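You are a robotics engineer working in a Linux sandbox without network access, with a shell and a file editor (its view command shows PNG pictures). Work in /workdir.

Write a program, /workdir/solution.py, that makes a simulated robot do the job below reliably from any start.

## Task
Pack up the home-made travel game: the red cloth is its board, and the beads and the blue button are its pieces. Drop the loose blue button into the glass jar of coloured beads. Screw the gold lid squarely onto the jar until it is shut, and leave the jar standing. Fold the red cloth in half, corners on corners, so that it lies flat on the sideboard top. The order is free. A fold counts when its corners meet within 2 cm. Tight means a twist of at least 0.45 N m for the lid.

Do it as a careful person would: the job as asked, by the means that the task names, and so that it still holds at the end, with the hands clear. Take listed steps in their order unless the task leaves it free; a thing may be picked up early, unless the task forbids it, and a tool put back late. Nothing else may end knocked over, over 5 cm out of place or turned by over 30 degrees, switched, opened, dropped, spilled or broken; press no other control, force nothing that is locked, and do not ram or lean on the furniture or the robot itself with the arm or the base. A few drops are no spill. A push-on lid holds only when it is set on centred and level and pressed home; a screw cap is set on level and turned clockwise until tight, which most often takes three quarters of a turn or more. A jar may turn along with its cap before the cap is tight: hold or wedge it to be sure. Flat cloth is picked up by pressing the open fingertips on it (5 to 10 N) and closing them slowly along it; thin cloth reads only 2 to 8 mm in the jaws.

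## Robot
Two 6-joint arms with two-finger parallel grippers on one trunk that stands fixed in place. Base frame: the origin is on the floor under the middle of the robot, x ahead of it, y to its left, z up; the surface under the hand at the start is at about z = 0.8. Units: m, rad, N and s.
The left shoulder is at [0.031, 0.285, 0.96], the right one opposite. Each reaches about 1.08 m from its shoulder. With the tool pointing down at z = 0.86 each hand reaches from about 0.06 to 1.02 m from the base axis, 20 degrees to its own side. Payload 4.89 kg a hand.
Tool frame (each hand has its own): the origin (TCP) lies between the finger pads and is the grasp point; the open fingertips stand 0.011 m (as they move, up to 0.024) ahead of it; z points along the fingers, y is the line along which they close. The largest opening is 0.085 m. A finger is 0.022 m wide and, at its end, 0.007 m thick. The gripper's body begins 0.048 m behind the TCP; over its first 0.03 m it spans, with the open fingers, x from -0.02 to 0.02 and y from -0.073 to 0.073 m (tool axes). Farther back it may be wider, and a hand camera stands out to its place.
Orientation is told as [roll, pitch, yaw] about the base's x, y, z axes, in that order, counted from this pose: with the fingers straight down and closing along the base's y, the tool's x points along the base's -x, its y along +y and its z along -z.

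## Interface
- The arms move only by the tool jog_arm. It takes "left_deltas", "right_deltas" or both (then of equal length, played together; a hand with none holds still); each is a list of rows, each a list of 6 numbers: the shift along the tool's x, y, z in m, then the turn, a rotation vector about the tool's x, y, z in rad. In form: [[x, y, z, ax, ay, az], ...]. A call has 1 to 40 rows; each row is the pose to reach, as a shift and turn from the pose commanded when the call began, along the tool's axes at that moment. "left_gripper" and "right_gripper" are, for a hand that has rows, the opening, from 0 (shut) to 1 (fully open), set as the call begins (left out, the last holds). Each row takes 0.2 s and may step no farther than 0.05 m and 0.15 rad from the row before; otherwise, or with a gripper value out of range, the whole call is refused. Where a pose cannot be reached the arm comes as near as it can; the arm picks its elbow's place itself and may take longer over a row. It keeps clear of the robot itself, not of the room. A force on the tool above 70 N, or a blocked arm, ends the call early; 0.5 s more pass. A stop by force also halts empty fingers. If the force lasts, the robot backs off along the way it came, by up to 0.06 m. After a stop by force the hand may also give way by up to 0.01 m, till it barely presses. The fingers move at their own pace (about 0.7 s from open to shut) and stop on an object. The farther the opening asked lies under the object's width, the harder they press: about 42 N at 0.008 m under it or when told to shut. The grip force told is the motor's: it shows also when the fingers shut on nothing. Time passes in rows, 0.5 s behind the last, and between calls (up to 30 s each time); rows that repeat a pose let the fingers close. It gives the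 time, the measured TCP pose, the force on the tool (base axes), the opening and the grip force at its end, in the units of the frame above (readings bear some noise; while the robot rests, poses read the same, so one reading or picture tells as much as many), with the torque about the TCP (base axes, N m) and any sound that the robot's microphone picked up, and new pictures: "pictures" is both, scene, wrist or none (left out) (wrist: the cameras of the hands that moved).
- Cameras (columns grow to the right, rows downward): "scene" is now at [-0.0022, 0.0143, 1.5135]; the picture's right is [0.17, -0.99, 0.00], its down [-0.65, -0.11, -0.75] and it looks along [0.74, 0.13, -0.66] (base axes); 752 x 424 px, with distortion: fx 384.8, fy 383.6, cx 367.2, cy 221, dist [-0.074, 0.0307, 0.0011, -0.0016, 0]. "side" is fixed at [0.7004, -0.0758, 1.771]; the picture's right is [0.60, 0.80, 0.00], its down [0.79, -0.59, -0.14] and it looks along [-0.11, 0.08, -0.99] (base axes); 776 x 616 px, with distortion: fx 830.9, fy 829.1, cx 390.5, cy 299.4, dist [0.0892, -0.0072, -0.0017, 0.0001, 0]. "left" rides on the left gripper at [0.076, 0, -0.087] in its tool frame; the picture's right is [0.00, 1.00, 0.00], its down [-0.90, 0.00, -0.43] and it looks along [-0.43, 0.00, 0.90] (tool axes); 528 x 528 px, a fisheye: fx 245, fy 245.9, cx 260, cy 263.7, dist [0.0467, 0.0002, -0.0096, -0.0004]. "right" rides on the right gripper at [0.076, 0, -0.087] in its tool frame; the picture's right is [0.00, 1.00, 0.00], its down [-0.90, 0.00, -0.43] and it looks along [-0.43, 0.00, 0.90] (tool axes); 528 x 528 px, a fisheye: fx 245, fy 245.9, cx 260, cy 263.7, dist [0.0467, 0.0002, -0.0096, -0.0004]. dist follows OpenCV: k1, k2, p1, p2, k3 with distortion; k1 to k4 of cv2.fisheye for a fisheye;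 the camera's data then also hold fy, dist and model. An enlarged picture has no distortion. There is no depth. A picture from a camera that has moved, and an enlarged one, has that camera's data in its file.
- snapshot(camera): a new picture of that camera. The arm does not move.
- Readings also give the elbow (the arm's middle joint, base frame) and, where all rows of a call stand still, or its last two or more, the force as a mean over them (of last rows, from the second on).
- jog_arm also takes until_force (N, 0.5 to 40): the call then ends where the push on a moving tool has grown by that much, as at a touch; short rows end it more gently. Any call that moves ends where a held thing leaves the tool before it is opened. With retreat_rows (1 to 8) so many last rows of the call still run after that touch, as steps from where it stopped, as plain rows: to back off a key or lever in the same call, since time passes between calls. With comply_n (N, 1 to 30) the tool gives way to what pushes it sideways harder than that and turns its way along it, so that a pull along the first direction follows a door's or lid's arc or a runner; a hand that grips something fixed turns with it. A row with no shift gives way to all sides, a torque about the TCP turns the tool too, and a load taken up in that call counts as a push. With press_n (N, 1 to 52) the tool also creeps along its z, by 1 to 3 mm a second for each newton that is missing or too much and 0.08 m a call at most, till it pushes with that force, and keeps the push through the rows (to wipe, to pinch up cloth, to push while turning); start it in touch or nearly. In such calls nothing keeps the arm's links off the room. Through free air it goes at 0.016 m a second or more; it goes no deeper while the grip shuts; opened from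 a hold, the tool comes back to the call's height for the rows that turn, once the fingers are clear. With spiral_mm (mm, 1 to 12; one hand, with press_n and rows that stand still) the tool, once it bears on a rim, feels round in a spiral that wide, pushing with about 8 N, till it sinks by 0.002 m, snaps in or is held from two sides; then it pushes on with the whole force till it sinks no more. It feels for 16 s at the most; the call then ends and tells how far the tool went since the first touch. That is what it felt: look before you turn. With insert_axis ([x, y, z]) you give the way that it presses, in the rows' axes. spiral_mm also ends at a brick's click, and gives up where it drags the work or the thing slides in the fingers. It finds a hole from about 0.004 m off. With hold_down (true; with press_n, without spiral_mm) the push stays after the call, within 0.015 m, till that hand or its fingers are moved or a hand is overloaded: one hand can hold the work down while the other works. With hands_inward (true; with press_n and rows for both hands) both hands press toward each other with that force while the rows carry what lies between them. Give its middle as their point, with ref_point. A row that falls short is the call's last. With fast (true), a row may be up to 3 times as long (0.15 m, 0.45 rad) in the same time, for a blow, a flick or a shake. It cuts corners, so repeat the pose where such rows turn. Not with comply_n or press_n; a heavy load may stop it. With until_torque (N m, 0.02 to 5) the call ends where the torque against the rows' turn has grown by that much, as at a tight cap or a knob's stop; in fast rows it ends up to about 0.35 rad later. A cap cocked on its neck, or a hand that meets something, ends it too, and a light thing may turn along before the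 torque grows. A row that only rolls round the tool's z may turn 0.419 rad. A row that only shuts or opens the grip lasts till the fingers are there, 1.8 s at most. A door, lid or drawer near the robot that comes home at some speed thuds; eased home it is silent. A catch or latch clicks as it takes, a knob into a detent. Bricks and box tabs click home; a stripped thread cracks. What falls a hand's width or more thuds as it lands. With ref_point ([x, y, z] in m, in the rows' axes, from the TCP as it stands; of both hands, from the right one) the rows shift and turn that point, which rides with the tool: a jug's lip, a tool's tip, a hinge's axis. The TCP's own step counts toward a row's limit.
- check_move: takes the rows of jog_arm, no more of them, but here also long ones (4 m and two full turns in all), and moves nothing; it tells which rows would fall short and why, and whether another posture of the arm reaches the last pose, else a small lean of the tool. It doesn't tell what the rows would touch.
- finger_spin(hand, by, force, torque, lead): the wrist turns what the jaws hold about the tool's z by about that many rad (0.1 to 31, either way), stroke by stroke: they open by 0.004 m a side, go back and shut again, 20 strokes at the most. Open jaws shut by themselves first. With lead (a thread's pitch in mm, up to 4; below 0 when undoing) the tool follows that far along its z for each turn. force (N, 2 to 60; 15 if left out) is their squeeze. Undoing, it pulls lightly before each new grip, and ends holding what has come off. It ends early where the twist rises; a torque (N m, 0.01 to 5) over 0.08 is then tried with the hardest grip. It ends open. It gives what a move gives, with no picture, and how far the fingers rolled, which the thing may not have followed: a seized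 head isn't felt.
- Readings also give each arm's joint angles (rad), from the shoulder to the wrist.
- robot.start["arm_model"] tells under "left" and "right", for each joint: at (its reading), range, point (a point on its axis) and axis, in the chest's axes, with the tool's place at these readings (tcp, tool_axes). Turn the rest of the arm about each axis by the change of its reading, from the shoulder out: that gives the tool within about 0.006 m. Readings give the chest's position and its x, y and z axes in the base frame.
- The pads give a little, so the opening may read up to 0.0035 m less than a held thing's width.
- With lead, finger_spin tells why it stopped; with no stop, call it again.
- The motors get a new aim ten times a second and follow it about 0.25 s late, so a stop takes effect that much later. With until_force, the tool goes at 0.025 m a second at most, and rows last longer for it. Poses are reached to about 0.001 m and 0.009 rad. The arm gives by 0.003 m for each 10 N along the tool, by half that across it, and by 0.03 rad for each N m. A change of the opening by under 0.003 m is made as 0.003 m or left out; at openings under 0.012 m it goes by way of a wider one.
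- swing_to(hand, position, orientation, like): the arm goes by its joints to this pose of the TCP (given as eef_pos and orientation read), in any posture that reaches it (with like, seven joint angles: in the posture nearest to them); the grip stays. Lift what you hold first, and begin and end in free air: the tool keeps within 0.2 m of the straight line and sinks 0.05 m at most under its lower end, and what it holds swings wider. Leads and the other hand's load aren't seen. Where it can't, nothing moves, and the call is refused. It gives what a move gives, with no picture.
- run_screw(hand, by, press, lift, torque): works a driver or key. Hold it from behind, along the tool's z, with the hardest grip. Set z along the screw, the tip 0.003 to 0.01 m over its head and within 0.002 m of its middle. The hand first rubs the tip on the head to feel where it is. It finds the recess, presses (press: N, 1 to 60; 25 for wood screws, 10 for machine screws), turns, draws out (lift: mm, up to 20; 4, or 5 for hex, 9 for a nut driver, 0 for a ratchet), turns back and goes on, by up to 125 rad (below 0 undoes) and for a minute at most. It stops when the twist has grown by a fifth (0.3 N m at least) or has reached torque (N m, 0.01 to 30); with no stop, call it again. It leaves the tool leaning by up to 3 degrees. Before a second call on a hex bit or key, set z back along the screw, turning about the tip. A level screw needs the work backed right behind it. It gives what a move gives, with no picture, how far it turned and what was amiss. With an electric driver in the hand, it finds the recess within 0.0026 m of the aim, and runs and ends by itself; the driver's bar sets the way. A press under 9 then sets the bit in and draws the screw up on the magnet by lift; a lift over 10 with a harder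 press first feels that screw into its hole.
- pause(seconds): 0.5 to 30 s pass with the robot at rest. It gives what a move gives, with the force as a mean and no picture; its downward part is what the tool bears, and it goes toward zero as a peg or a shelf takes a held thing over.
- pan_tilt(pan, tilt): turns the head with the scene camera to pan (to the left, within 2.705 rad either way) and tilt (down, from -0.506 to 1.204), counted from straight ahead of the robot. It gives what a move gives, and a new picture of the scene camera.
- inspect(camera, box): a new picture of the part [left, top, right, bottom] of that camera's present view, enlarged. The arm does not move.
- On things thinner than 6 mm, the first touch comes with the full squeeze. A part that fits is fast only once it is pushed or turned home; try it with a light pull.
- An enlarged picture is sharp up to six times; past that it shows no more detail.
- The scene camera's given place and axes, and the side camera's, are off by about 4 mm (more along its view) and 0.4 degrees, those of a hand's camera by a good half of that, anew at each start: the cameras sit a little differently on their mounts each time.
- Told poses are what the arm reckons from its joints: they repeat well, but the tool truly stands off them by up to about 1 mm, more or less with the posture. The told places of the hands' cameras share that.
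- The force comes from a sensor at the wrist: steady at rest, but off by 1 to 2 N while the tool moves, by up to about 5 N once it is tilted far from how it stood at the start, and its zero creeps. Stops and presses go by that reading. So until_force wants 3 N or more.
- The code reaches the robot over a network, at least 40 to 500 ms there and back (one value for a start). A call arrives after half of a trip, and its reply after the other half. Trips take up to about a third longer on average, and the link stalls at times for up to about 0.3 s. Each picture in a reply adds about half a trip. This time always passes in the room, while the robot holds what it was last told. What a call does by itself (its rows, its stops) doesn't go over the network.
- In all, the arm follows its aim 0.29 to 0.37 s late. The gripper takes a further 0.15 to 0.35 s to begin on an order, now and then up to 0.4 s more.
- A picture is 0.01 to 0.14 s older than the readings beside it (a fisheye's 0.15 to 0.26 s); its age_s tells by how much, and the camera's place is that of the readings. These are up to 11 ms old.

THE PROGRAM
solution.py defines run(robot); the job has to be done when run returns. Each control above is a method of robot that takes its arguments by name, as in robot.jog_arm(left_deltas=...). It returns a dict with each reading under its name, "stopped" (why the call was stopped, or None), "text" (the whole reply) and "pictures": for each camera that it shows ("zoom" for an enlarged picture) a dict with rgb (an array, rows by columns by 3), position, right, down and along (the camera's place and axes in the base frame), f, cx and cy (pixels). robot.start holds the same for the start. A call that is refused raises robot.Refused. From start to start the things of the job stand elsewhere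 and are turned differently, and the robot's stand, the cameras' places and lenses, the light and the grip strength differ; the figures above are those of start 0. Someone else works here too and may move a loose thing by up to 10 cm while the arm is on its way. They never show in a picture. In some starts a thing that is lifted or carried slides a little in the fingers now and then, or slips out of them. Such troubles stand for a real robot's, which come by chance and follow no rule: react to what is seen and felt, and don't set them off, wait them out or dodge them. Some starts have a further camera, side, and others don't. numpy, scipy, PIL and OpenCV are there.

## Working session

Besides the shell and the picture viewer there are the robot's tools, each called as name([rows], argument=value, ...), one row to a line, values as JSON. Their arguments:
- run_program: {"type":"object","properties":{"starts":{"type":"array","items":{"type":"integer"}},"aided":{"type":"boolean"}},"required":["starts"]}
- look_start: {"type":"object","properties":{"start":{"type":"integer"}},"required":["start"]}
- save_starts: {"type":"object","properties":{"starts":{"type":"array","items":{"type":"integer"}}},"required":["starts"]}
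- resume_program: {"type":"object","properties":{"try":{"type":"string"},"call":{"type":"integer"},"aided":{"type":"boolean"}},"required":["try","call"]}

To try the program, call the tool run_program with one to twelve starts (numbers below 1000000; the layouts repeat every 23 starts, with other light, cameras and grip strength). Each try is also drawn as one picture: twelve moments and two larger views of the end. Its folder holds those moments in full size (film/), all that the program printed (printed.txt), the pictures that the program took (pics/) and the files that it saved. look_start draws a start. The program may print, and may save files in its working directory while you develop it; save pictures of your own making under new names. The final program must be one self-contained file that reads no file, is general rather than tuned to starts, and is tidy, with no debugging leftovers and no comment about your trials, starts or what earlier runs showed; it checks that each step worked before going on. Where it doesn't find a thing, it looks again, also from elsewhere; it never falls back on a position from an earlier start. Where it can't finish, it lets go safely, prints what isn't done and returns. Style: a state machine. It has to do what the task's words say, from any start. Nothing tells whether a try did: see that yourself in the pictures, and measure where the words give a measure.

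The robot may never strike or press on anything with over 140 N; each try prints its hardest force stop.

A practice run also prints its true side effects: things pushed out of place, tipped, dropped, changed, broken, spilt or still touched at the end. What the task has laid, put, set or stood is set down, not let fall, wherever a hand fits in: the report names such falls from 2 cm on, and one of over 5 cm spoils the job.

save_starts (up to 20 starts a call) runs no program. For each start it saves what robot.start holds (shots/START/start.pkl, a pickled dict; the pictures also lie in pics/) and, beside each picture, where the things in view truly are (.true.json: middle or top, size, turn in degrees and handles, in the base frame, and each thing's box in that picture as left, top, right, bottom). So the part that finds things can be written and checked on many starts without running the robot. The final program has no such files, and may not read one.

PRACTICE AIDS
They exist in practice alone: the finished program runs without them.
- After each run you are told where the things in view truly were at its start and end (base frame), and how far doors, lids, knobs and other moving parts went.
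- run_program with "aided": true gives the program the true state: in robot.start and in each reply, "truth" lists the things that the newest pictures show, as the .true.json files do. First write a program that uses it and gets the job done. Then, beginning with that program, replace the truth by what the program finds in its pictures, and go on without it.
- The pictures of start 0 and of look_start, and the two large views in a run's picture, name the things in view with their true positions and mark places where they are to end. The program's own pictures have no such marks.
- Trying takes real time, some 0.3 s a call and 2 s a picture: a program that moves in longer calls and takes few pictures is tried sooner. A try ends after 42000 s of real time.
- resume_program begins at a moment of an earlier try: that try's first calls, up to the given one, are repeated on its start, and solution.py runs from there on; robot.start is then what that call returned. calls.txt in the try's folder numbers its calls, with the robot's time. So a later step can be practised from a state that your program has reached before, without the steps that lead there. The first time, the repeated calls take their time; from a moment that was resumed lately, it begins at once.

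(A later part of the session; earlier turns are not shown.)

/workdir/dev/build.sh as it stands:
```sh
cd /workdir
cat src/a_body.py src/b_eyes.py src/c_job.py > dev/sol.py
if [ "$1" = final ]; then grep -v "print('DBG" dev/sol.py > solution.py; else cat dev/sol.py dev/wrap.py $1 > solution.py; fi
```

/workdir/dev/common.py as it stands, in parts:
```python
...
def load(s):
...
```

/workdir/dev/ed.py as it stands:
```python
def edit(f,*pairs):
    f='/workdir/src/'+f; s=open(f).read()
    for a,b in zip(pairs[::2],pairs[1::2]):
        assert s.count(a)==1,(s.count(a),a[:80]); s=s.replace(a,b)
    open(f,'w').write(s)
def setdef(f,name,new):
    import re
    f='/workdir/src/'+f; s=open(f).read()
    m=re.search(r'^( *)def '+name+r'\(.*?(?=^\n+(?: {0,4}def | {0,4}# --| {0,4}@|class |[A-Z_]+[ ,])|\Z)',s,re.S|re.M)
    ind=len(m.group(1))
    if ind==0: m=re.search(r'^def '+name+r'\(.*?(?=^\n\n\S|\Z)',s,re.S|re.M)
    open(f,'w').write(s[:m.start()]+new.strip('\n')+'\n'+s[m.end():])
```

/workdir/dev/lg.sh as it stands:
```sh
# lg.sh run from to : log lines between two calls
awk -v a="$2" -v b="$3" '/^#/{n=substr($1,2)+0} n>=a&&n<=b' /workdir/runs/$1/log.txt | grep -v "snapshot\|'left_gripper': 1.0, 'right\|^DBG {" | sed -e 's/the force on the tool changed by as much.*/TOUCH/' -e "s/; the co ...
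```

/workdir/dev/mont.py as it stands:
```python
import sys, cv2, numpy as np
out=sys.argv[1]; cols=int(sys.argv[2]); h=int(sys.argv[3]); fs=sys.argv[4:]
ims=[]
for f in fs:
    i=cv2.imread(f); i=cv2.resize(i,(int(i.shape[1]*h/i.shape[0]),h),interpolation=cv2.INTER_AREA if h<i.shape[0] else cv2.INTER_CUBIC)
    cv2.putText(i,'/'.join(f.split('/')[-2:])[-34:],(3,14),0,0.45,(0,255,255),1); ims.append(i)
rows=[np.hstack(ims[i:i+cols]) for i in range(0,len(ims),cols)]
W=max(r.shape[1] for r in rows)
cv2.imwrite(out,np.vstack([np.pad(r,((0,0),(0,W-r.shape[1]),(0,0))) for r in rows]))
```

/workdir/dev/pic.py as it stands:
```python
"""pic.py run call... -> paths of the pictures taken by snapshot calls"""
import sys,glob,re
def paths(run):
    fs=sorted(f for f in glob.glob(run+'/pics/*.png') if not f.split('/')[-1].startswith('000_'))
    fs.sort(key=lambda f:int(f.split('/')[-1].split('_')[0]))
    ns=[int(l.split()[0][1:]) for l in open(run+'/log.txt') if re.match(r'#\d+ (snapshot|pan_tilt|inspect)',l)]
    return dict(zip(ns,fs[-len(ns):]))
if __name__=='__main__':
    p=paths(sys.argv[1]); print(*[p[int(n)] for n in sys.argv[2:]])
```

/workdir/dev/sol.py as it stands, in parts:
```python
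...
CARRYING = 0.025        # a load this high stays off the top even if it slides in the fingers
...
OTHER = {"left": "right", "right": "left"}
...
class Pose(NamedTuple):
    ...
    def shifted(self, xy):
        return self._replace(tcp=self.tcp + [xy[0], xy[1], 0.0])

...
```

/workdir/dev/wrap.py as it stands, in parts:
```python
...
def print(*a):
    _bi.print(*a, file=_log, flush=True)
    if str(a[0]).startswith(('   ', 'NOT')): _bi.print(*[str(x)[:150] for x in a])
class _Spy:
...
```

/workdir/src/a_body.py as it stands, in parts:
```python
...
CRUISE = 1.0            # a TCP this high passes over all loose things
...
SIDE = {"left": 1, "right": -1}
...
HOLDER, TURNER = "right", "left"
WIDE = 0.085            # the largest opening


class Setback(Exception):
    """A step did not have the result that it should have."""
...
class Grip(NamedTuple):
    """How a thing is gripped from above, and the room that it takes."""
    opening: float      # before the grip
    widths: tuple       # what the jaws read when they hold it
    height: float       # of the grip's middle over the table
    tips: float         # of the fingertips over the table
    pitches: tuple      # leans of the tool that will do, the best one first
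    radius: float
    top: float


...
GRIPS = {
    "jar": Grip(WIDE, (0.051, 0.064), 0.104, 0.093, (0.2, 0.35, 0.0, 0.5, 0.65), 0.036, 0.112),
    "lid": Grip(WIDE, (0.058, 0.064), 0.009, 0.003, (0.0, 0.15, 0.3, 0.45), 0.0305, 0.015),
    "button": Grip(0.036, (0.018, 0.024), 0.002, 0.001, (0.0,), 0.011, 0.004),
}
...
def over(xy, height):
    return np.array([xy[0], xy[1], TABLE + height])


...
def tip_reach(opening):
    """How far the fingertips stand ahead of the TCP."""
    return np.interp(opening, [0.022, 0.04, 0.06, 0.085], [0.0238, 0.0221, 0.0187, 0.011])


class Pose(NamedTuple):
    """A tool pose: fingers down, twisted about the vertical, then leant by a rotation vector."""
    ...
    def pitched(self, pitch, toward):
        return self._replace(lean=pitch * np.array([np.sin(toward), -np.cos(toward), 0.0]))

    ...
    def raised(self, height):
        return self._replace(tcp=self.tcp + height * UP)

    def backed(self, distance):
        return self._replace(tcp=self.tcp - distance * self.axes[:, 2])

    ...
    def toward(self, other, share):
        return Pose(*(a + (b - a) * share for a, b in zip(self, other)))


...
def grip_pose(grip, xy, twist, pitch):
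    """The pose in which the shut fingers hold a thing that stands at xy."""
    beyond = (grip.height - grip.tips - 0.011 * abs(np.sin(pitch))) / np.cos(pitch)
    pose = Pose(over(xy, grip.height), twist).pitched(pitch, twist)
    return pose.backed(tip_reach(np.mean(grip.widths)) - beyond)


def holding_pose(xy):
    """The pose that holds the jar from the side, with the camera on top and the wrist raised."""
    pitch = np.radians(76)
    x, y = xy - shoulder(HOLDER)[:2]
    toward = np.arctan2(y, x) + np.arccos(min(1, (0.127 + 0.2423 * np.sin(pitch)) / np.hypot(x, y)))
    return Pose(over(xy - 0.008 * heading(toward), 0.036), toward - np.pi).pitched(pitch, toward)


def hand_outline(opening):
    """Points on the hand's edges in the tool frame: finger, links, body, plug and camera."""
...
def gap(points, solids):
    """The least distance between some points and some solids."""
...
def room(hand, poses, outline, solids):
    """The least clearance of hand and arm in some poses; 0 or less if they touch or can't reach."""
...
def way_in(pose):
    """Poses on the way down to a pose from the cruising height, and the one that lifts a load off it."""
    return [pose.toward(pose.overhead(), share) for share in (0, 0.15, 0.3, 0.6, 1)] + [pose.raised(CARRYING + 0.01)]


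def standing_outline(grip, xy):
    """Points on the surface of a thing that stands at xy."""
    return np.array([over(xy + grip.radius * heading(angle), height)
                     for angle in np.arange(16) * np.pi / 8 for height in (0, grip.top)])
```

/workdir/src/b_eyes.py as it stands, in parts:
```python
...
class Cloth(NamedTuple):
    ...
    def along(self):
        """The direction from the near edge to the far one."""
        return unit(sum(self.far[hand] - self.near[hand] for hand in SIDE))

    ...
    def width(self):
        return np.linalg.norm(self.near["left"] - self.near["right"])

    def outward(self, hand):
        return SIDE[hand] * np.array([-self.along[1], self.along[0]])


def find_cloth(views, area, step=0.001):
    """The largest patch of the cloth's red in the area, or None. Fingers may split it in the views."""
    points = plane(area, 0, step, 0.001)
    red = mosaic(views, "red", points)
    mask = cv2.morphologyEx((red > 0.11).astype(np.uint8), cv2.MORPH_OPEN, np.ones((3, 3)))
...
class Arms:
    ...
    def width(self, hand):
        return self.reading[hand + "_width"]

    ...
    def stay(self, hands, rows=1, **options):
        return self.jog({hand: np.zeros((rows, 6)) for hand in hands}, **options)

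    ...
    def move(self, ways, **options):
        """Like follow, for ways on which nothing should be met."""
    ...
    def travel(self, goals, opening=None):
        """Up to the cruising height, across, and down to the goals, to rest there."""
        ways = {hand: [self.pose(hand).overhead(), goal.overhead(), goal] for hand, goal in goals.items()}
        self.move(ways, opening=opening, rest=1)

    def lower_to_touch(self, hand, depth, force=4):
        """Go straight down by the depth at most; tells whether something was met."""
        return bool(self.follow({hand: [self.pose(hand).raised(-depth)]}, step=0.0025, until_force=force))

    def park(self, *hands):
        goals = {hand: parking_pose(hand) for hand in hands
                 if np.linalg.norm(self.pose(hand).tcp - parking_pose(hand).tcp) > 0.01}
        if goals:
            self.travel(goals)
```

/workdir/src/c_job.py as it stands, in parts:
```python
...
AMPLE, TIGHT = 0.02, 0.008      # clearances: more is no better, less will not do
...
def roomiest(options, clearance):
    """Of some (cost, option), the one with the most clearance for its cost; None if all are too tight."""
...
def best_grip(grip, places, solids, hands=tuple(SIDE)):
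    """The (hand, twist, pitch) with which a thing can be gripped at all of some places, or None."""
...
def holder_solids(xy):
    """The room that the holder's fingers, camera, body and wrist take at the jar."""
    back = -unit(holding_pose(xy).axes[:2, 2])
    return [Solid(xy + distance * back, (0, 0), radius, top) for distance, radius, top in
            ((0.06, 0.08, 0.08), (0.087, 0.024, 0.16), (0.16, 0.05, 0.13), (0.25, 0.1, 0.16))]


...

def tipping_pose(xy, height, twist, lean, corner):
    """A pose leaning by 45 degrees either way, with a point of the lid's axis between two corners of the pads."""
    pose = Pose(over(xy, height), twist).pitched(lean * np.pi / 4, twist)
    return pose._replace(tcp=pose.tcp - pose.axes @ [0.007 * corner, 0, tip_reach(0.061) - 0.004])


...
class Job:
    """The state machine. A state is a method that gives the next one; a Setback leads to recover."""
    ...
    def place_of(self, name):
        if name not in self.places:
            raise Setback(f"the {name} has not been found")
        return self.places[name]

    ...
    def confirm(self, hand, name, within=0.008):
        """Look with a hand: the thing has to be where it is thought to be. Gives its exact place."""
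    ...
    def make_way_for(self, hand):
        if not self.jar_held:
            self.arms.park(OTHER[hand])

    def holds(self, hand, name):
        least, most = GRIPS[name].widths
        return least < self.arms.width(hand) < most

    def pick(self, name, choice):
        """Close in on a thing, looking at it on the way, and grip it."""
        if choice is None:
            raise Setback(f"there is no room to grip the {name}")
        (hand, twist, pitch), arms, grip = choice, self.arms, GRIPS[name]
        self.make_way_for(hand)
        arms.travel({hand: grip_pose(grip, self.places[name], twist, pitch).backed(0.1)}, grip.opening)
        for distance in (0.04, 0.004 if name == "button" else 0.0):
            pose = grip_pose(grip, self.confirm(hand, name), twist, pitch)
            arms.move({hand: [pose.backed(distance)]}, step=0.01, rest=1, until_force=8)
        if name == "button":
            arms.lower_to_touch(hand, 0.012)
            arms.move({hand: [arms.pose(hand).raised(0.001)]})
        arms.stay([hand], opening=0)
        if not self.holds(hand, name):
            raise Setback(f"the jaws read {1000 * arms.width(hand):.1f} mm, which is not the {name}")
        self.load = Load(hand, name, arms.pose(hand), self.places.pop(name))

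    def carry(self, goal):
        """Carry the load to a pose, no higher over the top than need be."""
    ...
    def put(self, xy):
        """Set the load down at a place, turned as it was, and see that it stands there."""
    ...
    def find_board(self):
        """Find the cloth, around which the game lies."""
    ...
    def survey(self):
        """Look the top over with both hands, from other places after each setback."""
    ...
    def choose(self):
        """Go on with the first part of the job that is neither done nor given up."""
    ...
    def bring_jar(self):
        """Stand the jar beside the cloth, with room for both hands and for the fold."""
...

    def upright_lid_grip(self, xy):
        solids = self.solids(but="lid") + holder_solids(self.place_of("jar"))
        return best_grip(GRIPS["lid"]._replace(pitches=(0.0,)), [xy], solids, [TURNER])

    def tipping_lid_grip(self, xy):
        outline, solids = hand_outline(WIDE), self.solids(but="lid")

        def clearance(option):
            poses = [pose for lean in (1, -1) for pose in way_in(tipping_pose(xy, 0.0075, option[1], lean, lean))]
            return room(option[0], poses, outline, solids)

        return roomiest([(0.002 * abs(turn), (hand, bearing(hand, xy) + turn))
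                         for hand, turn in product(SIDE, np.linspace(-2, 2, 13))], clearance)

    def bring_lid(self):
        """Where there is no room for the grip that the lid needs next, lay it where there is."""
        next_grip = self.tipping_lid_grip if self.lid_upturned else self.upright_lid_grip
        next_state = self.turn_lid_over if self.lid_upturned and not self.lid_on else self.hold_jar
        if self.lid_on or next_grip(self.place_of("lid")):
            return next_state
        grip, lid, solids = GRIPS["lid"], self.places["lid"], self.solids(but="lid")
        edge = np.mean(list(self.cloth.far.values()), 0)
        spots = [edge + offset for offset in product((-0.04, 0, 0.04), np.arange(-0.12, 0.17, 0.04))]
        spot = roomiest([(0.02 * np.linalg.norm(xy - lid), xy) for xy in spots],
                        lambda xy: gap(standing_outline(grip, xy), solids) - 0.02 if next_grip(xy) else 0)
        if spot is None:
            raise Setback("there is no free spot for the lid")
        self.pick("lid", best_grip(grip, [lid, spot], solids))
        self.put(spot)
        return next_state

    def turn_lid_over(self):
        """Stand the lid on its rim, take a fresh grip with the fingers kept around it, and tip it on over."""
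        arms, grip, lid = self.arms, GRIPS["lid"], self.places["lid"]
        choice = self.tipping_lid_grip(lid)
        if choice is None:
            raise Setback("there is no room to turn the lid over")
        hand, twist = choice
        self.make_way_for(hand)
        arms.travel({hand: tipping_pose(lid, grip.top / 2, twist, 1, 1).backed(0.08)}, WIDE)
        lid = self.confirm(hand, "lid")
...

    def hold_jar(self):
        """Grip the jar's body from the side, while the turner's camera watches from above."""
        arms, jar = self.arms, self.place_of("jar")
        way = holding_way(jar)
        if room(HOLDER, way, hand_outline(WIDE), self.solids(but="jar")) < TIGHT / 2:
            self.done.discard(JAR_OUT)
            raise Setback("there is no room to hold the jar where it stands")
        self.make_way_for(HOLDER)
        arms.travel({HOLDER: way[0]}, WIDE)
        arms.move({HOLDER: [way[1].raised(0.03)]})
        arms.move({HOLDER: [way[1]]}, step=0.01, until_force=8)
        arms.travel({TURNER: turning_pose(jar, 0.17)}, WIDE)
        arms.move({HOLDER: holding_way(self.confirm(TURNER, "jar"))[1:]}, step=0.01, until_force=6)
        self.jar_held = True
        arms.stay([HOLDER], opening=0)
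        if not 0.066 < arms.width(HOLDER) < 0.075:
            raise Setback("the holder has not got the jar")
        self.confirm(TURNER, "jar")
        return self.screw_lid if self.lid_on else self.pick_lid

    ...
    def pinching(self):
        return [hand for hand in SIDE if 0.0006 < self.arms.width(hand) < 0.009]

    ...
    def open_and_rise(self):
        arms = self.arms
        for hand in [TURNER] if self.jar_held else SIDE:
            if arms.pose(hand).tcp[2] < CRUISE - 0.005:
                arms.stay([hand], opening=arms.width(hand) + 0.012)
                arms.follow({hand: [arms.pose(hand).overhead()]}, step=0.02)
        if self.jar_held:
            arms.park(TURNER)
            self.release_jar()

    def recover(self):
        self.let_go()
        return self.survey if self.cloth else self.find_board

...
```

```bash
cd /workdir/dev; python3 - <<'E'
from ed import *
edit('b_eyes.py','''        return SIDE[hand] * np.array([-self.along[1], self.along[0]])
''','''        return SIDE[hand] * np.array([-self.along[1], self.along[0]])

    def distance(self, xy):
        """How far a place is outside the cloth."""
        corners = np.float32([self.near["left"], self.near["right"], self.far["right"], self.far["left"]])
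        return -cv2.pointPolygonTest(corners, tuple(map(float, xy)), True)
''')
edit('a_body.py','''    tips: float         # of the fingertips over the table
''','''    tips: float         # of the fingertips over the table
    on_cloth: float     # so much higher on the cloth, which the fingers would catch
''','0.104, 0.093, (','0.104, 0.093, 0.0, (','0.009, 0.003, (','0.009, 0.003, 0.005, (','0.002, 0.001, (','0.002, 0.001, 0.0015, (')
setdef('c_job.py','tipping_pose','''
def tipping_way(xy):
    """The holder's poses that take the lid between two corners of the pads and swing it up and past its rim."""
    twist, way = holding_pose(xy).twist, []
    for height, pitch in ((0.0085, 0.85), (0.042, 0.85), (0.042, -1.2), (0.037, -1.2)):
        pose = Pose(over(xy, height), twist).pitched(pitch, twist)
        way.append(pose._replace(tcp=pose.tcp - pose.axes @ [0.007, 0, tip_reach(0.061) - 0.004]))
    return way
''')
s=open('/workdir/src/c_job.py').read()
a=s.index('    def upright_lid_grip'); b=s.index('    def hold_jar')
s=s[:a]+'''    def upright_lid_grip(self, xy):
        solids = self.solids(but="lid") + holder_solids(self.place_of("jar"))
        return best_grip(GRIPS["lid"]._replace(pitches=(0.0,)), [xy], solids, [TURNER])

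    def room_for_lid(self, xy):
        """Whether the lid could be taken at a place in the way that it has to be taken next."""
        if self.cloth.distance(xy) < 0.045:
            return False
        if not self.lid_upturned:
            return self.upright_lid_grip(xy) is not None
        first, *_, last = tipping_way(xy)
        poses = [first.backed(0.08), *way_in(first), first.toward(last, 0.5), *way_in(last)]
        return room(HOLDER, poses, hand_outline(WIDE), self.solids(but="lid")) >= TIGHT

    def bring_lid(self):
        """Where there is no room for the grip that the lid needs next, lay it where there is."""
        if self.lid_on:
            return self.hold_jar
        cloth, grip, lid, solids = self.cloth, GRIPS["lid"], self.place_of("lid"), self.solids(but="lid")
        if not self.room_for_lid(lid):
            spots = [cloth.middle + ahead * cloth.along + aside * cloth.outward("left")
                     for ahead, aside in product(np.arange(-0.08, 0.2, 0.02), np.arange(-0.14, 0.19, 0.04))]
            spot = roomiest([(0.02 * np.linalg.norm(xy - lid), xy) for xy in spots],
                            lambda xy: self.room_for_lid(xy) * (gap(standing_outline(grip, xy), solids) - 0.02))
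            if spot is None:
                raise Setback("there is no free spot for the lid")
            self.pick("lid", best_grip(grip, [lid, spot], solids))
            self.put(spot)
        return self.turn_lid_over if self.lid_upturned else self.hold_jar

    def turn_lid_over(self):
        """Stand the upturned lid on its rim, leaning so far that it settles the right way up."""
        arms = self.arms
        self.make_way_for(HOLDER)
        arms.travel({HOLDER: tipping_way(self.places["lid"])[0].backed(0.08)}, WIDE)
        way = tipping_way(self.confirm(HOLDER, "lid"))
        arms.move({HOLDER: way[:1]}, step=0.01, until_force=8)
        arms.stay([HOLDER], opening=0)
        if not self.holds(HOLDER, "lid"):
            raise Setback("the fingers have missed the lid")
        arms.move({HOLDER: way[1:]}, step=0.01)
        arms.lower_to_touch(HOLDER, 0.012, force=3)
        arms.stay([HOLDER], rows=5, opening=WIDE)
        self.lid_upturned = False
        return self.survey

'''+s[b:]
open('/workdir/src/c_job.py','w').write(s)
edit('c_job.py','''        for distance in (0.04, 0.004 if name == "button" else 0.0):
            pose = grip_pose(grip, self.confirm(hand, name), twist, pitch)
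''','''        higher = grip.on_cloth * (self.cloth.distance(self.places[name]) < grip.radius + 0.01)
        for distance in (0.04, 0.004 if name == "button" else 0.0):
            pose = grip_pose(grip, self.confirm(hand, name), twist, pitch).raised(higher)
''','arms.pose(hand).raised(0.001)]})','arms.pose(hand).raised(grip.tips + higher)]})')
E
cat > e1.py <<'E'

def run(robot):
    job = Job(_Spy(robot)); arms = job.arms
    def truth(tag):
        arms.park(*SIDE); t = robot.pan_tilt(pan=0.0, tilt=0.8)['truth']; t = t.get('things', []) if isinstance(t, dict) else t
        _bi.print(tag, *[(x['name'][:3], x['centre'], x.get('tilt', x.get('top_z'))) for x in t if x['name'] in ('red patch', tag.split()[0])])
    job.find_board(); job.survey(); job.choose(); job.bring_jar(); c = job.cloth.middle
    for name, spots in (('button', [(0.0, -0.02), (0.08, 0.04), (-0.06, -0.078), (0.118, 0.0), (0.03, -0.05), (0.12, -0.25)]), ('lid', [(0.06, 0.0), (0.11, -0.06), (0.0, -0.09), (0.13, 0.13)])):
        for spot in spots:
            try:
                job.pick(name, best_grip(GRIPS[name], [job.places[name], c + spot], job.solids(but=name))); w = arms.width(job.load.hand); z = job.load.pose.tcp[2]
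                job.put(c + spot); truth(f'{name} {w} {z}')
            except Setback as e:
                print('   ', e); job.recover(); job.survey(); truth(name)
    for i in range(6):
        try:
            job.lid_upturned = True
            job.bring_lid(); job.turn_lid_over(); job.survey(); truth('lid turned')
        except Setback as e:
            print('   ', e); job.recover(); job.survey(); truth('lid')
E
sh build.sh; python3 t2.py | grep "FAIL\|NO\|lid.*lid" ; sh build.sh dev/e1.py
```

```text
5 jar l t0.2 p0.5 c31 h25  | but r t0.1 p0.0 c38 h145 | lid l t-0.1 p0.15 c46 h25 ->[0.153 0.169] | lid l t-0.1 p0.0 c29 h127 | f43 jar l t0.2 p0.35 c52 h25 d10 10s
10 jar r t0.2 p0.2 c36 h25  | but r t0.0 p0.0 c12 h145 | lid l t0.6 p0.3 c62 h25 ->[0.132 0.171] | lid l t-0.2 p0.0 c22 h127 | f43 jar r t0.2 p0.2 c51 h25 d0 10s
```

run_program(starts=[22], aided=true)

```text
start 22: the program ran to its end; ended at 605 s after 309 calls; force stops 2, the hardest at 70 N; side effects: none; picture: runs/031_start22/film.png
truly, at the start (base frame, m): button middle [0.706, -0.321, 0.802], turned 74.0 degrees; bead jar middle [0.79, 0.023, 0.854], turned -163.0 degrees; red patch middle [0.62, 0.03, 0.8], its own corners [[0.489, -0.046, 0.8], [0.739, -0.064, 0.8], [0.751, 0.106, 0.8], [0.501, 0.124, 0.8]], 100% lying open; sideboard top top [0.67, 0.2, 0.8], turned -90.0 degrees; press dial middle [0.461, 0.34, 0.85], turned to 0.0 degrees (shut 0.0, open 270.0); heart pattern middle [0.535, -0.33, 0.8], its own corners [[0.425, -0.185, 0.8], [0.435, -0.482, 0.8], [0.645, -0.475, 0.8], [0.635, -0.178, 0.8]], 100% lying open; press power key middle [0.468, 0.405, 0.832], slid to -0.0 (shut 0.0, open 0.002); small buttons drawer middle [0.851, -0.309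, 0.885], slid to 0.0 (shut 0.0, open 0.09); lid middle [0.82, 0.18, 0.807], turned -90.0 degrees; thread spool middle [0.82, -0.391, 0.892], turned -90.0 degrees; pen pot middle [0.86, -0.13, 0.849], turned -90.0 degrees; press platen middle [0.637, 0.62, 1.048], turned to 55.0 degrees (shut 0.0, open 55.0); heat press cord middle [0.808, 0.353, 0.813]
truly, at the end (base frame, m): button middle [0.761, 0.191, 0.802], turned 98.0 degrees; bead jar middle [0.59, 0.204, 0.854], turned -163.0 degrees; red patch middle [0.749, 0.202, 0.806], its own corners [[0.661, 0.097, 0.8], [0.808, 0.174, 0.801], [0.866, 0.237, 0.824], [0.646, 0.264, 0.8]], 58% lying open; sideboard top top [0.67, 0.2, 0.8], turned -90.0 degrees; press dial middle [0.461, 0.34, 0.85], turned to 0.0 degrees (shut 0.0, open 270.0); press power key middle [0.468, 0.405, 0.832], slid to -0.0 (shut 0.0, open 0.002); heart pattern middle [0.535, -0.33, 0.8], its own corners [[0.425, -0.185, 0.8], [0.435, -0.482, 0.8], [0.645, -0.475, 0.8], [0.635, -0.178, 0.8]], 100% lying open; heat press middle [0.622, 0.535, 0.867], turned -90.0 degrees
truly, parts that move: press dial turns from 0 (shut) to 270 (open) degrees: 0 at the start, 0 to 0 on the way, 0 at the end; press power key slides from 0 (shut) to 2 (open) mm: -0 at the start, -0 to -0 on the way, -0 at the end; small buttons drawer slides from 0 (shut) to 90 (open) mm: 0 at the start, 0 to 0 on the way, 0 at the end; press platen turns from 0 (shut) to 55 (open) degrees: 55 at the start, 55 to 55 on the way, 55 at the end; small stones drawer slides from 0 (shut) to 90 (open) mm: 0 at the start, 0 to 0 on the way, 0 at the end; small thread drawer slides from 0 (shut) to 90 (open) mm: 0 at the start, 0 to 0 on the way, 0 at the end; small spares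 drawer slides from 0 (shut) to 90 (open) mm: 0 at the start, 0 to 0 on the way, 0 at the end; top sideboard drawer slides from 0 (shut) to 408 (open) mm: 0 at the start, 0 to 0 on the way, 0 at the end
button 0.0211 0.8247 ('but', [0.622, 0.011, 0.802], 0) ('red', [0.62, 0.029, 0.8], 0.801)
    the jaws read 0.0 mm, which is not the button
button ('but', [0.624, 0.012, 0.802], 0) ('red', [0.621, 0.033, 0.8], 0.801)
    the jaws read 0.0 mm, which is not the button
button ('but', [0.624, 0.011, 0.802], 0) ('red', [0.621, 0.032, 0.8], 0.801)
    the jaws read 0.0 mm, which is not the button
button ('but', [0.625, 0.013, 0.802], 0) ('red', [0.621, 0.033, 0.8], 0.801)
    the jaws read 0.0 mm, which is not the button
button ('but', [0.627, 0.009, 0.802], 0) ('red', [0.623, 0.03, 0.8], 0.801)
    the jaws read 0.0 mm, which is not the button
button ('but', [0.626, 0.011, 0.802], 0) ('red', [0.622, 0.032, 0.8], 0.801)
lid 0.0607 0.8221 ('red', [0.63, 0.053, 0.804], 0.831)
lid 0.0612 0.8259 ('red', [0.689, 0.03, 0.804], 0.83)
lid 0.0612 0.8265 ('red', [0.629, 0.023, 0.806], 0.83)
    the left hand fell short of its goal
lid ('red', [0.749, 0.202, 0.806], 0.828)
    there is no free spot for the lid
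lid ('red', [0.749, 0.202, 0.806], 0.828)
    there is no free spot for the lid
lid ('red', [0.749, 0.202, 0.806], 0.828)
    there is no free spot for the lid
lid ('red', [0.749, 0.202, 0.806], 0.828)
    there is no free spot for the lid
lid ('red', [0.749, 0.202, 0.806], 0.828)
    there is no free spot for the lid
lid ('red', [0.749, 0.202, 0.806], 0.828)
    there is no free spot for the lid
lid ('red', [0.749, 0.202, 0.806], 0.828)
```

```bash
cd /workdir; sh dev/lg.sh 031_start22 25 47 | grep -v TRUE| sed -e 's/ o\[[^]]*\]//' | cut -c1-130; n=$(grep -n "w0.0607" runs/031_start22/log.txt | head -1 | sed 's/.*:#\([0-9]*\) .*/\1/'); echo; sh dev/lg.sh 031_start22 $((n-1)) $((n+60)) | sed -e 's/ o\[[^]]*\]//' -e 's/(b[^)]*)//g'| grep -v "TRUE *$\|pan_tilt" | cut -c1-150 | head -70
```

```text
#25 50.4 l n10  p[0.329,0.2802,1.0994] F[-0.1,-0.4,0.6] T-0.01 w0.0851 g0.2 
#26 54.6 r n14 g: 0.424 p[0.7069,-0.3206,0.9246] F[-0.1,0.5,0.9] T0.02 w0.0367 g0.1 
#28 58.5 r n7 until_force: 8 p[0.706,-0.3211,0.8648] F[0.5,-0.6,1.2] T0.01 w0.0367 g0.1 
#30 61.4 r n5 until_force: 8 p[0.7057,-0.3205,0.8291] F[0.6,0.6,-0.4] T0.02 w0.0367 g0.0 
#31 63.1 r n5 until_force: 4 p[0.7054,-0.3202,0.8233] F[1.0,0.6,1.9] T0.02 w0.0367 g0.1 STOP stopped in row 4 (right hand): TOUCH
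#32 64.1 r n1  p[0.7055,-0.3204,0.8245] F[0.2,0.1,0.6] T0.03 w0.0367 g0.1 
#33 65.8 r n1 g: 0.0 p[0.7055,-0.3204,0.8247] F[0.7,-0.4,1.0] T0.03 w0.0211 g42.1 
#34 71.4 r n24  p[0.621,0.0117,0.8493] F[-0.4,-0.7,0.4] T0.02 w0.0211 g41.6 
#35 74.6 r n19 until_force: 4 p[0.6211,0.0111,0.8257] F[0.1,-0.1,1.6] T0.01 w0.0211 g41.9 STOP stopped in row 12 (right hand): TOU
#36 76.1 r n1 g: 0.424 p[0.6211,0.011,0.8257] F[0.3,-0.4,0.7] T0.02 w0.0363 g0.1 
#37 78.0 r n5  p[0.6208,0.011,0.8859] F[0.5,0.1,0.4] T0.0 w0.0363 g0.1 
#39 82.5 r n16  p[0.3293,-0.2785,1.1002] F[0.0,-0.2,-0.2] T0.0 w0.0363 g0.1 
#40 88.7 l n15 g: 0.424 p[0.6223,0.0118,0.9245] F[0.2,-0.2,0.3] T0.03 w0.0367 g0.1 
#42 92.5 l n7 until_force: 8 p[0.6226,0.0103,0.8668] F[0.1,-0.7,0.5] T0.01 w0.0367 g0.1 
#44 95.4 l n5 until_force: 8 p[0.6232,0.0096,0.8301] F[-0.1,0.0,0.6] T0.02 w0.0367 g0.0 
#45 97.2 l n5 until_force: 4 p[0.6235,0.0097,0.8246] F[-0.3,-0.4,0.6] T0.01 w0.0367 g0.1 STOP stopped in row 5 (left hand): TOUCH
#46 98.2 l n1  p[0.6236,0.0098,0.8264] F[-0.1,-0.6,-0.1] T0.0 w0.0367 g0.0 
#47 100.1 l n1 g: 0.0 p[0.6237,0.0095,0.8279] F[0.5,-0.8,3.3] T0.0 w0.0 g32.1 
    the jaws read 0.0 mm,which is not the button

#159 317.9 l n5 until_force: 8 p[0.8218,0.18,0.8219] F[-0.3,-0.3,0.5] T-0.02 w0.0851 g0.0 
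#160 320.2 l n1 g: 0.0 p[0.8219,0.18,0.8221] F[0.0,-0.5,0.6] T-0.02 w0.0607 g41.1 
#161 324.2 l n16  p[0.68,0.0308,0.8462] F[0.2,-0.2,0.8] T-0.01 w0.0607 g41.3 
#162 327.6 l n19 until_force: 4 p[0.6805,0.0302,0.8223] F[-0.2,-0.6,1.0] T-0.01 w0.0607 g41.4 STOP stopped in row 13 (left hand): TOUCH
#163 329.3 l n1 g: 1.0 p[0.6796,0.0306,0.8222] F[0.2,-0.5,-0.2] T0.0 w0.0851 g0.1 
#164 330.9 l n4  p[0.6795,0.0307,0.8819] F[0.1,0.1,0.4] T0.01 w0.0851 g0.0 
  TRUE    (lid,[0.678,0.031,0.808],0)
#166 335.6 l n17  p[0.33,0.2792,1.1008] F[0.3,0.1,0.2] T0.0 w0.0851 g0.1 
#167 341.1 r n16 g: 1.0 p[0.681,0.0311,0.9216] F[0.4,0.3,0.2] T0.02 w0.0851 g0.1 
  TRUE    (lid,[0.678,0.031,0.808],0)
#169 344.8 r n7 until_force: 8 p[0.679,0.0313,0.8667] F[0.2,0.3,0.8] T0.02 w0.0851 g0.2 
  TRUE    (lid,[0.678,0.031,0.808],0)
#171 347.9 r n6 until_force: 8 p[0.6791,0.0329,0.8258] F[0.2,0.0,0.8] T0.02 w0.0851 g0.1 
#172 350.1 r n1 g: 0.0 p[0.6792,0.0327,0.8259] F[0.9,-0.2,0.5] T0.02 w0.0612 g42.0 
#173 352.8 r n9  p[0.7301,-0.0289,0.8512] F[-0.2,0.1,0.4] T0.02 w0.0612 g41.5 
#174 356.1 r n19 until_force: 4 p[0.7303,-0.0288,0.8259] F[-0.1,-0.1,1.8] T0.03 w0.0612 g41.9 STOP stopped in row 13 (right hand): TOUCH
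#175 357.6 r n1 g: 1.0 p[0.7303,-0.0287,0.826] F[-0.4,-0.1,1.0] T0.03 w0.0847 g0.1 
#176 359.6 r n5  p[0.7301,-0.0287,0.8855] F[0.2,0.0,-0.1] T0.0 w0.0847 g0.1 
  TRUE    (lid,[0.728,-0.03,0.808],0)
#178 364.5 r n18  p[0.3288,-0.2789,1.0986] F[0.2,-0.2,0.1] T0.03 w0.0847 g0.1 
#179 370.1 l n17 g: 1.0 p[0.7294,-0.0284,0.9212] F[-0.1,0.1,0.3] T0.0 w0.0851 g0.0 
  TRUE    (lid,[0.728,-0.03,0.808],0)
#181 373.8 l n7 until_force: 8 p[0.7312,-0.0304,0.8663] F[0.2,0.1,0.3] T0.01 w0.0851 g0.1 
  TRUE    (lid,[0.728,-0.03,0.808],0)
#183 376.9 l n5 until_force: 8 p[0.7321,-0.0313,0.8261] F[0.1,-0.2,0.4] T-0.01 w0.0851 g0.2 
#184 379.4 l n1 g: 0.0 p[0.7321,-0.0313,0.8265] F[0.1,-0.2,0.4] T-0.01 w0.0612 g41.6 
#185 382.4 l n11  p[0.6206,-0.0587,0.8511] F[0.2,-0.2,-0.6] T-0.01 w0.0612 g41.8 
#186 385.7 l n19 until_force: 4 p[0.6209,-0.0592,0.8261] F[0.2,-0.5,0.8] T0.01 w0.0612 g41.7 STOP stopped in row 13 (left hand): TOUCH
#187 387.4 l n1 g: 1.0 p[0.6209,-0.0592,0.8261] F[0.2,-0.3,0.0] T-0.01 w0.0847 g0.0 
#188 389.0 l n4  p[0.6205,-0.0592,0.8863] F[0.3,-0.4,-0.1] T0.0 w0.0847 g0.1 
  TRUE    (lid,[0.617,-0.058,0.808],1)
#190 393.7 l n17  p[0.3302,0.281,1.0988] F[0.3,-0.1,-0.2] T0.0 w0.0847 g0.1 
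#191 399.2 l n16 g: 1.0 p[0.6212,-0.0567,0.9218] F[0.2,0.0,0.5] T0.02 w0.0847 g0.1 
  TRUE    (lid,[0.617,-0.058,0.808],1)
#193 402.9 l n7 until_force: 8 p[0.6192,-0.0581,0.8661] F[0.3,-0.2,0.3] T0.03 w0.0847 g0.0 
  TRUE    (lid,[0.617,-0.058,0.808],1)
#195 406.0 l n5 until_force: 8 p[0.62,-0.0586,0.8267] F[0.0,-0.1,0.6] T0.03 w0.0847 g0.0 
#196 408.2 l n1 g: 0.0 p[0.6299,-0.0491,0.8282] F[24.5,21.7,0.1] T-0.04 w0.0605 g41.7 
#197 412.9 l n19  p[0.7607,0.1705,0.8478] F[25.8,23.2,-0.1] T-0.03 w0.0605 g41.6 
#198 415.8 l n19 until_force: 4 p[0.7684,0.1798,0.8303] F[24.5,22.3,-0.2] T-0.03 w0.0605 g41.6 STOP stopped in row 11 (left hand): TOUCH
#199 418.1 l n1 g: 1.0 p[0.7678,0.1796,0.8305] F[0.6,0.4,-0.3] T0.0 w0.0851 g0.1 
#200 420.0 l n5  p[0.7589,0.1695,0.8889] F[0.1,0.0,-0.4] T0.0 w0.0851 g0.2 
    the left hand fell short of its goal
#201 421.1 l n1 g: 1.0 p[0.7588,0.1695,0.8889] F[0.3,0.0,-0.4] T0.0 w0.0851 g0.1 
#202 423.1 l n6  p[0.7566,0.1675,1.0] F[0.5,-0.2,-0.4] T-0.01 w0.0851 g0.1 
  TRUE    (lid,[0.771,0.184,0.809],2)
#215 446.3 l n15  p[0.3301,0.279,1.0998] F[0.1,-0.1,-0.5] T-0.01 w0.0851 g0.1 
#215 446.3 r n15  p[0.3298,-0.2797,1.1004] F[0.3,-0.3,0.5] T0.01 w0.0847 g0.0 
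    there is no free spot for the lid
  TRUE    (lid,[0.771,0.184,0.809],2)
```

```bash
cd /workdir; grep -n "STOP" runs/031_start22/log.txt | grep -v "changed by as much" | cut -c1-300; grep "^#19[678]" runs/031_start22/log.txt | cut -c100-400; python3 dev/mont.py /tmp/m.png 4 450 $(python3 dev/pic.py runs/031_start22 165 168 177 189)
```

```text
69:#48 101.3 l n1 {'left_gripper': 0.141} p[0.6235, 0.0097, 0.8283] o[-0.003, -0.002, -0.434] F[0.1, 0.2, 0.8] T-0.01 w0.0079 g0.1 STOP stopped in row 1 (left hand): the force on the tool passed its limit at 70 N (the readings are from after the stop); the commanded pose is now the mea
108:#71 146.3 l n1 {'left_gripper': 0.141} p[0.6258, 0.0116, 0.8285] o[-0.002, 0.007, -0.424] F[0.3, -1.1, 1.6] T0.0 w0.0121 g0.1 STOP stopped in row 1 (left hand): the force on the tool passed its limit at 70 N (the readings are from after the stop); the commanded pose is now the mea
.7, 0.1] T-0.04 w0.0605 g41.7 
5 g41.6 
, -0.2] T-0.03 w0.0605 g41.6 STOP stopped in row 11 (left hand): the force on the tool changed by as much as was asked; the commanded pose now lies on the row's line, as far along as t
```

View /tmp/m.png

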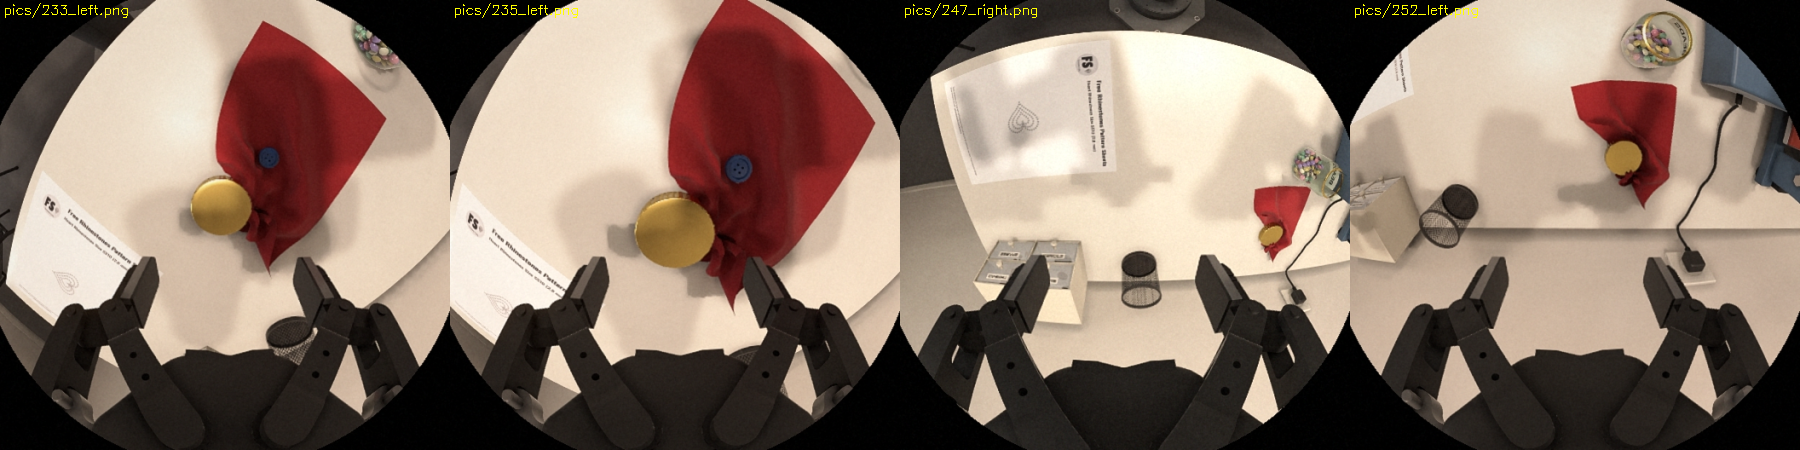

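```bash
cd /workdir; python3 - <<'E'
import glob,json,subprocess
fs=sorted(glob.glob('runs/031_start22/pics/*.png'),key=lambda f:int(f.split('/')[-1].split('_')[0]))
fs=[f for f in fs if 'scene' not in f and not f.split('/')[-1].startswith('000')]
import re
ns=[int(l.split()[0][1:]) for l in open('runs/031_start22/log.txt') if re.match(r'#\d+ snapshot',l)]
p=dict(zip(ns,fs[-len(ns):])); print(len(ns),len(fs))
subprocess.run(['python3','dev/mont.py','/tmp/m.png','4','450']+[p[n] for n in (165,168,177,189)])
E
```

```text
131 131
```

View /tmp/m.png

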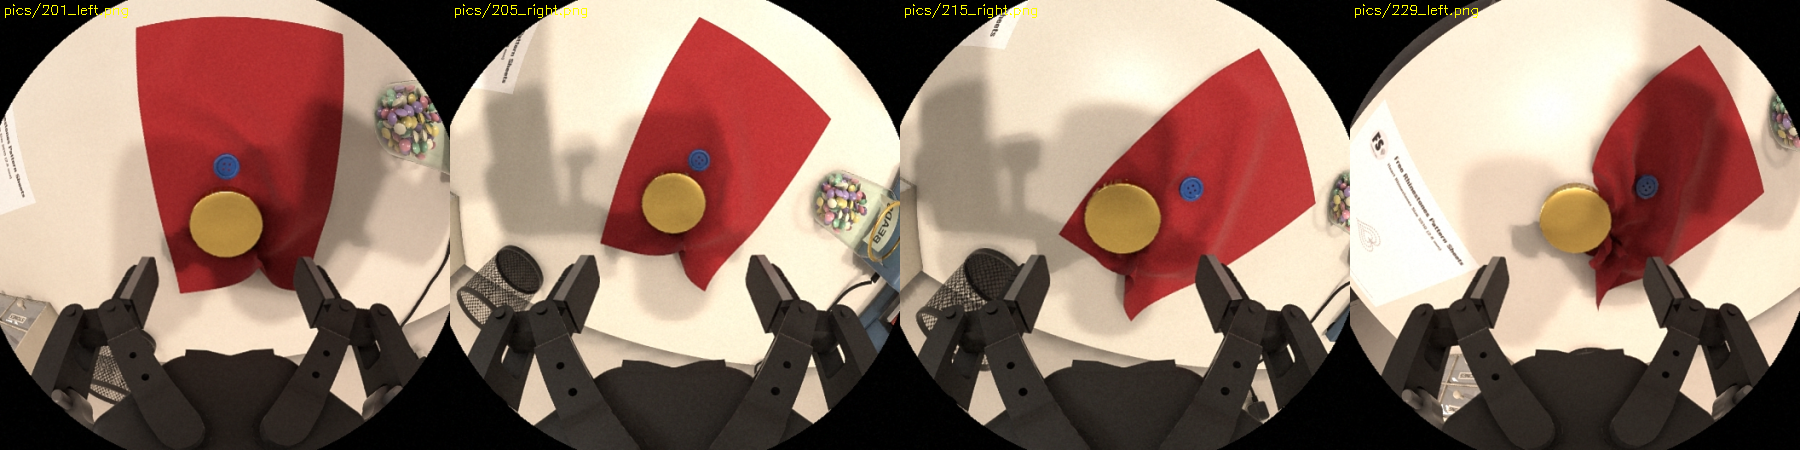

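```bash
cd /workdir/dev; python3 - <<'E'
from ed import *
edit('a_body.py','0.002, 0.001, 0.0015, (','0.002, 0.001, 0.0, (')
edit('c_job.py','raised(grip.tips + higher)','raised(grip.tips)',
'''            if arms.pose(hand).tcp[2] < CRUISE - 0.005:
                arms.stay([hand], opening=arms.width(hand) + 0.012)
''','''            if SHUT < arms.width(hand) < WIDE - 0.003:
                arms.stay([hand], opening=arms.width(hand) + 0.012)
            if arms.pose(hand).tcp[2] < CRUISE - 0.005:
''','if 0.0006 < self.arms.width','if SHUT < self.arms.width')
edit('a_body.py','''# the largest opening
''','''# the largest opening
SHUT = 0.0006           # jaws that read less are empty
''')
s=open('e1.py').read()
s=s.replace("('lid', [(0.06, 0.0), (0.11, -0.06), (0.0, -0.09), (0.13, 0.13)])","('jar', [(0.08, 0.04), (-0.028, 0.172)])").replace("'red patch', tag.split()[0])]","'red patch', tag.split()[0])], job.places.get(tag.split()[0])").replace("*[(x","[(x")
open('e1.py','w').write(s)
E
sh build.sh dev/e1.py
```

```text
(no output)
```

run_program(starts=[22], aided=true)

```text
start 22: the program ran to its end; ended at 632 s after 279 calls; force stops 0; side effects: none; picture: runs/032_start22/film.png
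truly, at the start (base frame, m): button middle [0.706, -0.321, 0.802], turned 74.0 degrees; bead jar middle [0.79, 0.023, 0.854], turned -163.0 degrees; red patch middle [0.62, 0.03, 0.8], its own corners [[0.489, -0.046, 0.8], [0.739, -0.064, 0.8], [0.751, 0.106, 0.8], [0.501, 0.124, 0.8]], 100% lying open; sideboard top top [0.67, 0.2, 0.8], turned -90.0 degrees; press dial middle [0.461, 0.34, 0.85], turned to 0.0 degrees (shut 0.0, open 270.0); heart pattern middle [0.535, -0.33, 0.8], its own corners [[0.425, -0.185, 0.8], [0.435, -0.482, 0.8], [0.645, -0.475, 0.8], [0.635, -0.178, 0.8]], 100% lying open; press power key middle [0.468, 0.405, 0.832], slid to -0.0 (shut 0.0, open 0.002); small buttons drawer middle [0.851, -0.309, 0.885], slid to 0.0 (shut 0.0, open 0.09); lid middle [0.82, 0.18, 0.807], turned -90.0 degrees; thread spool middle [0.82, -0.391, 0.892], turned -90.0 degrees; pen pot middle [0.86, -0.13, 0.849], turned -90.0 degrees; press platen middle [0.637, 0.62, 1.048], turned to 55.0 degrees (shut 0.0, open 55.0); heat press cord middle [0.808, 0.353, 0.813]
truly, at the end (base frame, m): button middle [0.74, -0.22, 0.802], turned 76.0 degrees; bead jar middle [0.591, 0.204, 0.854], turned -163.0 degrees; red patch middle [0.621, 0.026, 0.801], its own corners [[0.494, -0.053, 0.8], [0.74, -0.064, 0.8], [0.75, 0.102, 0.8], [0.501, 0.117, 0.8]], 100% lying open; sideboard top top [0.67, 0.2, 0.8], turned -90.0 degrees; press dial middle [0.461, 0.34, 0.85], turned to 0.0 degrees (shut 0.0, open 270.0); press power key middle [0.468, 0.405, 0.832], slid to -0.0 (shut 0.0, open 0.002); heart pattern middle [0.535, -0.331, 0.8], its own corners [[0.425, -0.186, 0.8], [0.435, -0.483, 0.8], [0.645, -0.476, 0.8], [0.635, -0.179, 0.8]], 100% lying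 open; lid middle [0.568, -0.196, 0.808], turned -131.0 degrees; heat press middle [0.622, 0.535, 0.867], turned -90.0 degrees
truly, parts that move: press dial turns from 0 (shut) to 270 (open) degrees: 0 at the start, 0 to 0 on the way, 0 at the end; press power key slides from 0 (shut) to 2 (open) mm: -0 at the start, -0 to -0 on the way, -0 at the end; small buttons drawer slides from 0 (shut) to 90 (open) mm: 0 at the start, 0 to 0 on the way, 0 at the end; press platen turns from 0 (shut) to 55 (open) degrees: 55 at the start, 55 to 55 on the way, 55 at the end; small stones drawer slides from 0 (shut) to 90 (open) mm: 0 at the start, 0 to 0 on the way, 0 at the end; small thread drawer slides from 0 (shut) to 90 (open) mm: 0 at the start, 0 to 0 on the way, 0 at the end; small spares drawer slides from 0 (shut) to 90 (open) mm: 0 at the start, 0 to 0 on the way, 0 at the end; top sideboard drawer slides from 0 (shut) to 408 (open) mm: 0 at the start, 0 to 0 on the way, 0 at the end
button 0.0211 0.8247 [('but', [0.62, 0.011, 0.802], 0), ('red', [0.62, 0.029, 0.8], 0.801)] [0.6202 0.0115]
button 0.0216 0.8257 [('but', [0.699, 0.071, 0.802], 0), ('red', [0.62, 0.028, 0.801], 0.811)] [0.7007 0.0707]
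button 0.022 0.8257 [('but', [0.559, -0.045, 0.802], 0), ('red', [0.621, 0.03, 0.801], 0.81)] [ 0.5612 -0.0451]
button 0.0216 0.8258 [('but', [0.737, 0.031, 0.802], 0), ('red', [0.62, 0.027, 0.801], 0.811)] [0.7374 0.0307]
button 0.022 0.8256 [('but', [0.65, -0.019, 0.802], 0), ('red', [0.621, 0.027, 0.801], 0.807)] [ 0.6513 -0.0195]
button 0.022 0.8255 [('but', [0.74, -0.22, 0.802], 0), ('red', [0.621, 0.026, 0.801], 0.807)] [ 0.7392 -0.22  ]
jar 0.0552 0.9144 [('red', [0.621, 0.026, 0.801], 0.807)] [0.7017 0.0709]
jar 0.0552 0.9142 [('red', [0.621, 0.026, 0.801], 0.807)] [0.5928 0.2038]
lid turned [] [ 0.5955 -0.1186]
lid turned [('red', [0.621, 0.026, 0.801], 0.807), ('lid', [0.596, -0.121, 0.807], 0)] [ 0.596  -0.1204]
lid turned [('red', [0.621, 0.026, 0.801], 0.807), ('lid', [0.587, -0.134, 0.807], 180)] [ 0.5874 -0.1342]
lid turned [('red', [0.621, 0.026, 0.801], 0.807), ('lid', [0.585, -0.152, 0.808], 0)] [ 0.5851 -0.152 ]
lid turned [('red', [0.621, 0.026, 0.801], 0.807), ('lid', [0.578, -0.173, 0.808], 180)] [ 0.5788 -0.173 ]
lid turned [('red', [0.621, 0.026, 0.801], 0.807), ('lid', [0.568, -0.196, 0.808], 0)] [ 0.5682 -0.1957]
```

```bash
cd /workdir/dev; cat > e2.py <<'E'

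def run(robot):
    job = Job(_Spy(robot)); arms = job.arms
    def truth(tag, hand):
        t = arms.robot.snapshot(camera=hand)['truth']; t = t.get('things', []) if isinstance(t, dict) else t
        _bi.print(tag, [(x['name'][:3], x['centre'], x.get('tilt', x.get('top_z'))) for x in t if x['name'] in ('red patch', 'lid')])
    job.find_board(); job.survey(); job.choose(); job.bring_jar(); c = job.cloth.middle
    for i, spot in enumerate([(0.06, 0.0), (0.1, 0.06), (0.0, -0.04), (0.06, 0.0), (0.1, 0.06), (0.0, -0.04)]):
        try:
            if i == 3:
                job.lid_upturned = True; job.bring_lid(); job.turn_lid_over(); job.survey()
            job.pick('lid', best_grip(GRIPS['lid'], [job.places['lid'], c + spot], job.solids(but='lid')))
            hand = job.load.hand
            job.carry(job.load.pose.shifted(c + spot - job.load.xy).raised(CARRYING)); arms.stay([hand], opening=WIDE); job.load = None
            job.recover(); truth('dropped', hand); job.survey()
            job.bring_lid(); arms.travel({hand: Pose(over(c, 0.25), 0.0)}) if arms.pose(OTHER[hand]).tcp[0] < 0.4 else None; truth('   moved', hand)
        except Setback as e:
            print('   ', e); job.recover(); job.survey()
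E
sh build.sh dev/e2.py
```

```text
(no output)
```

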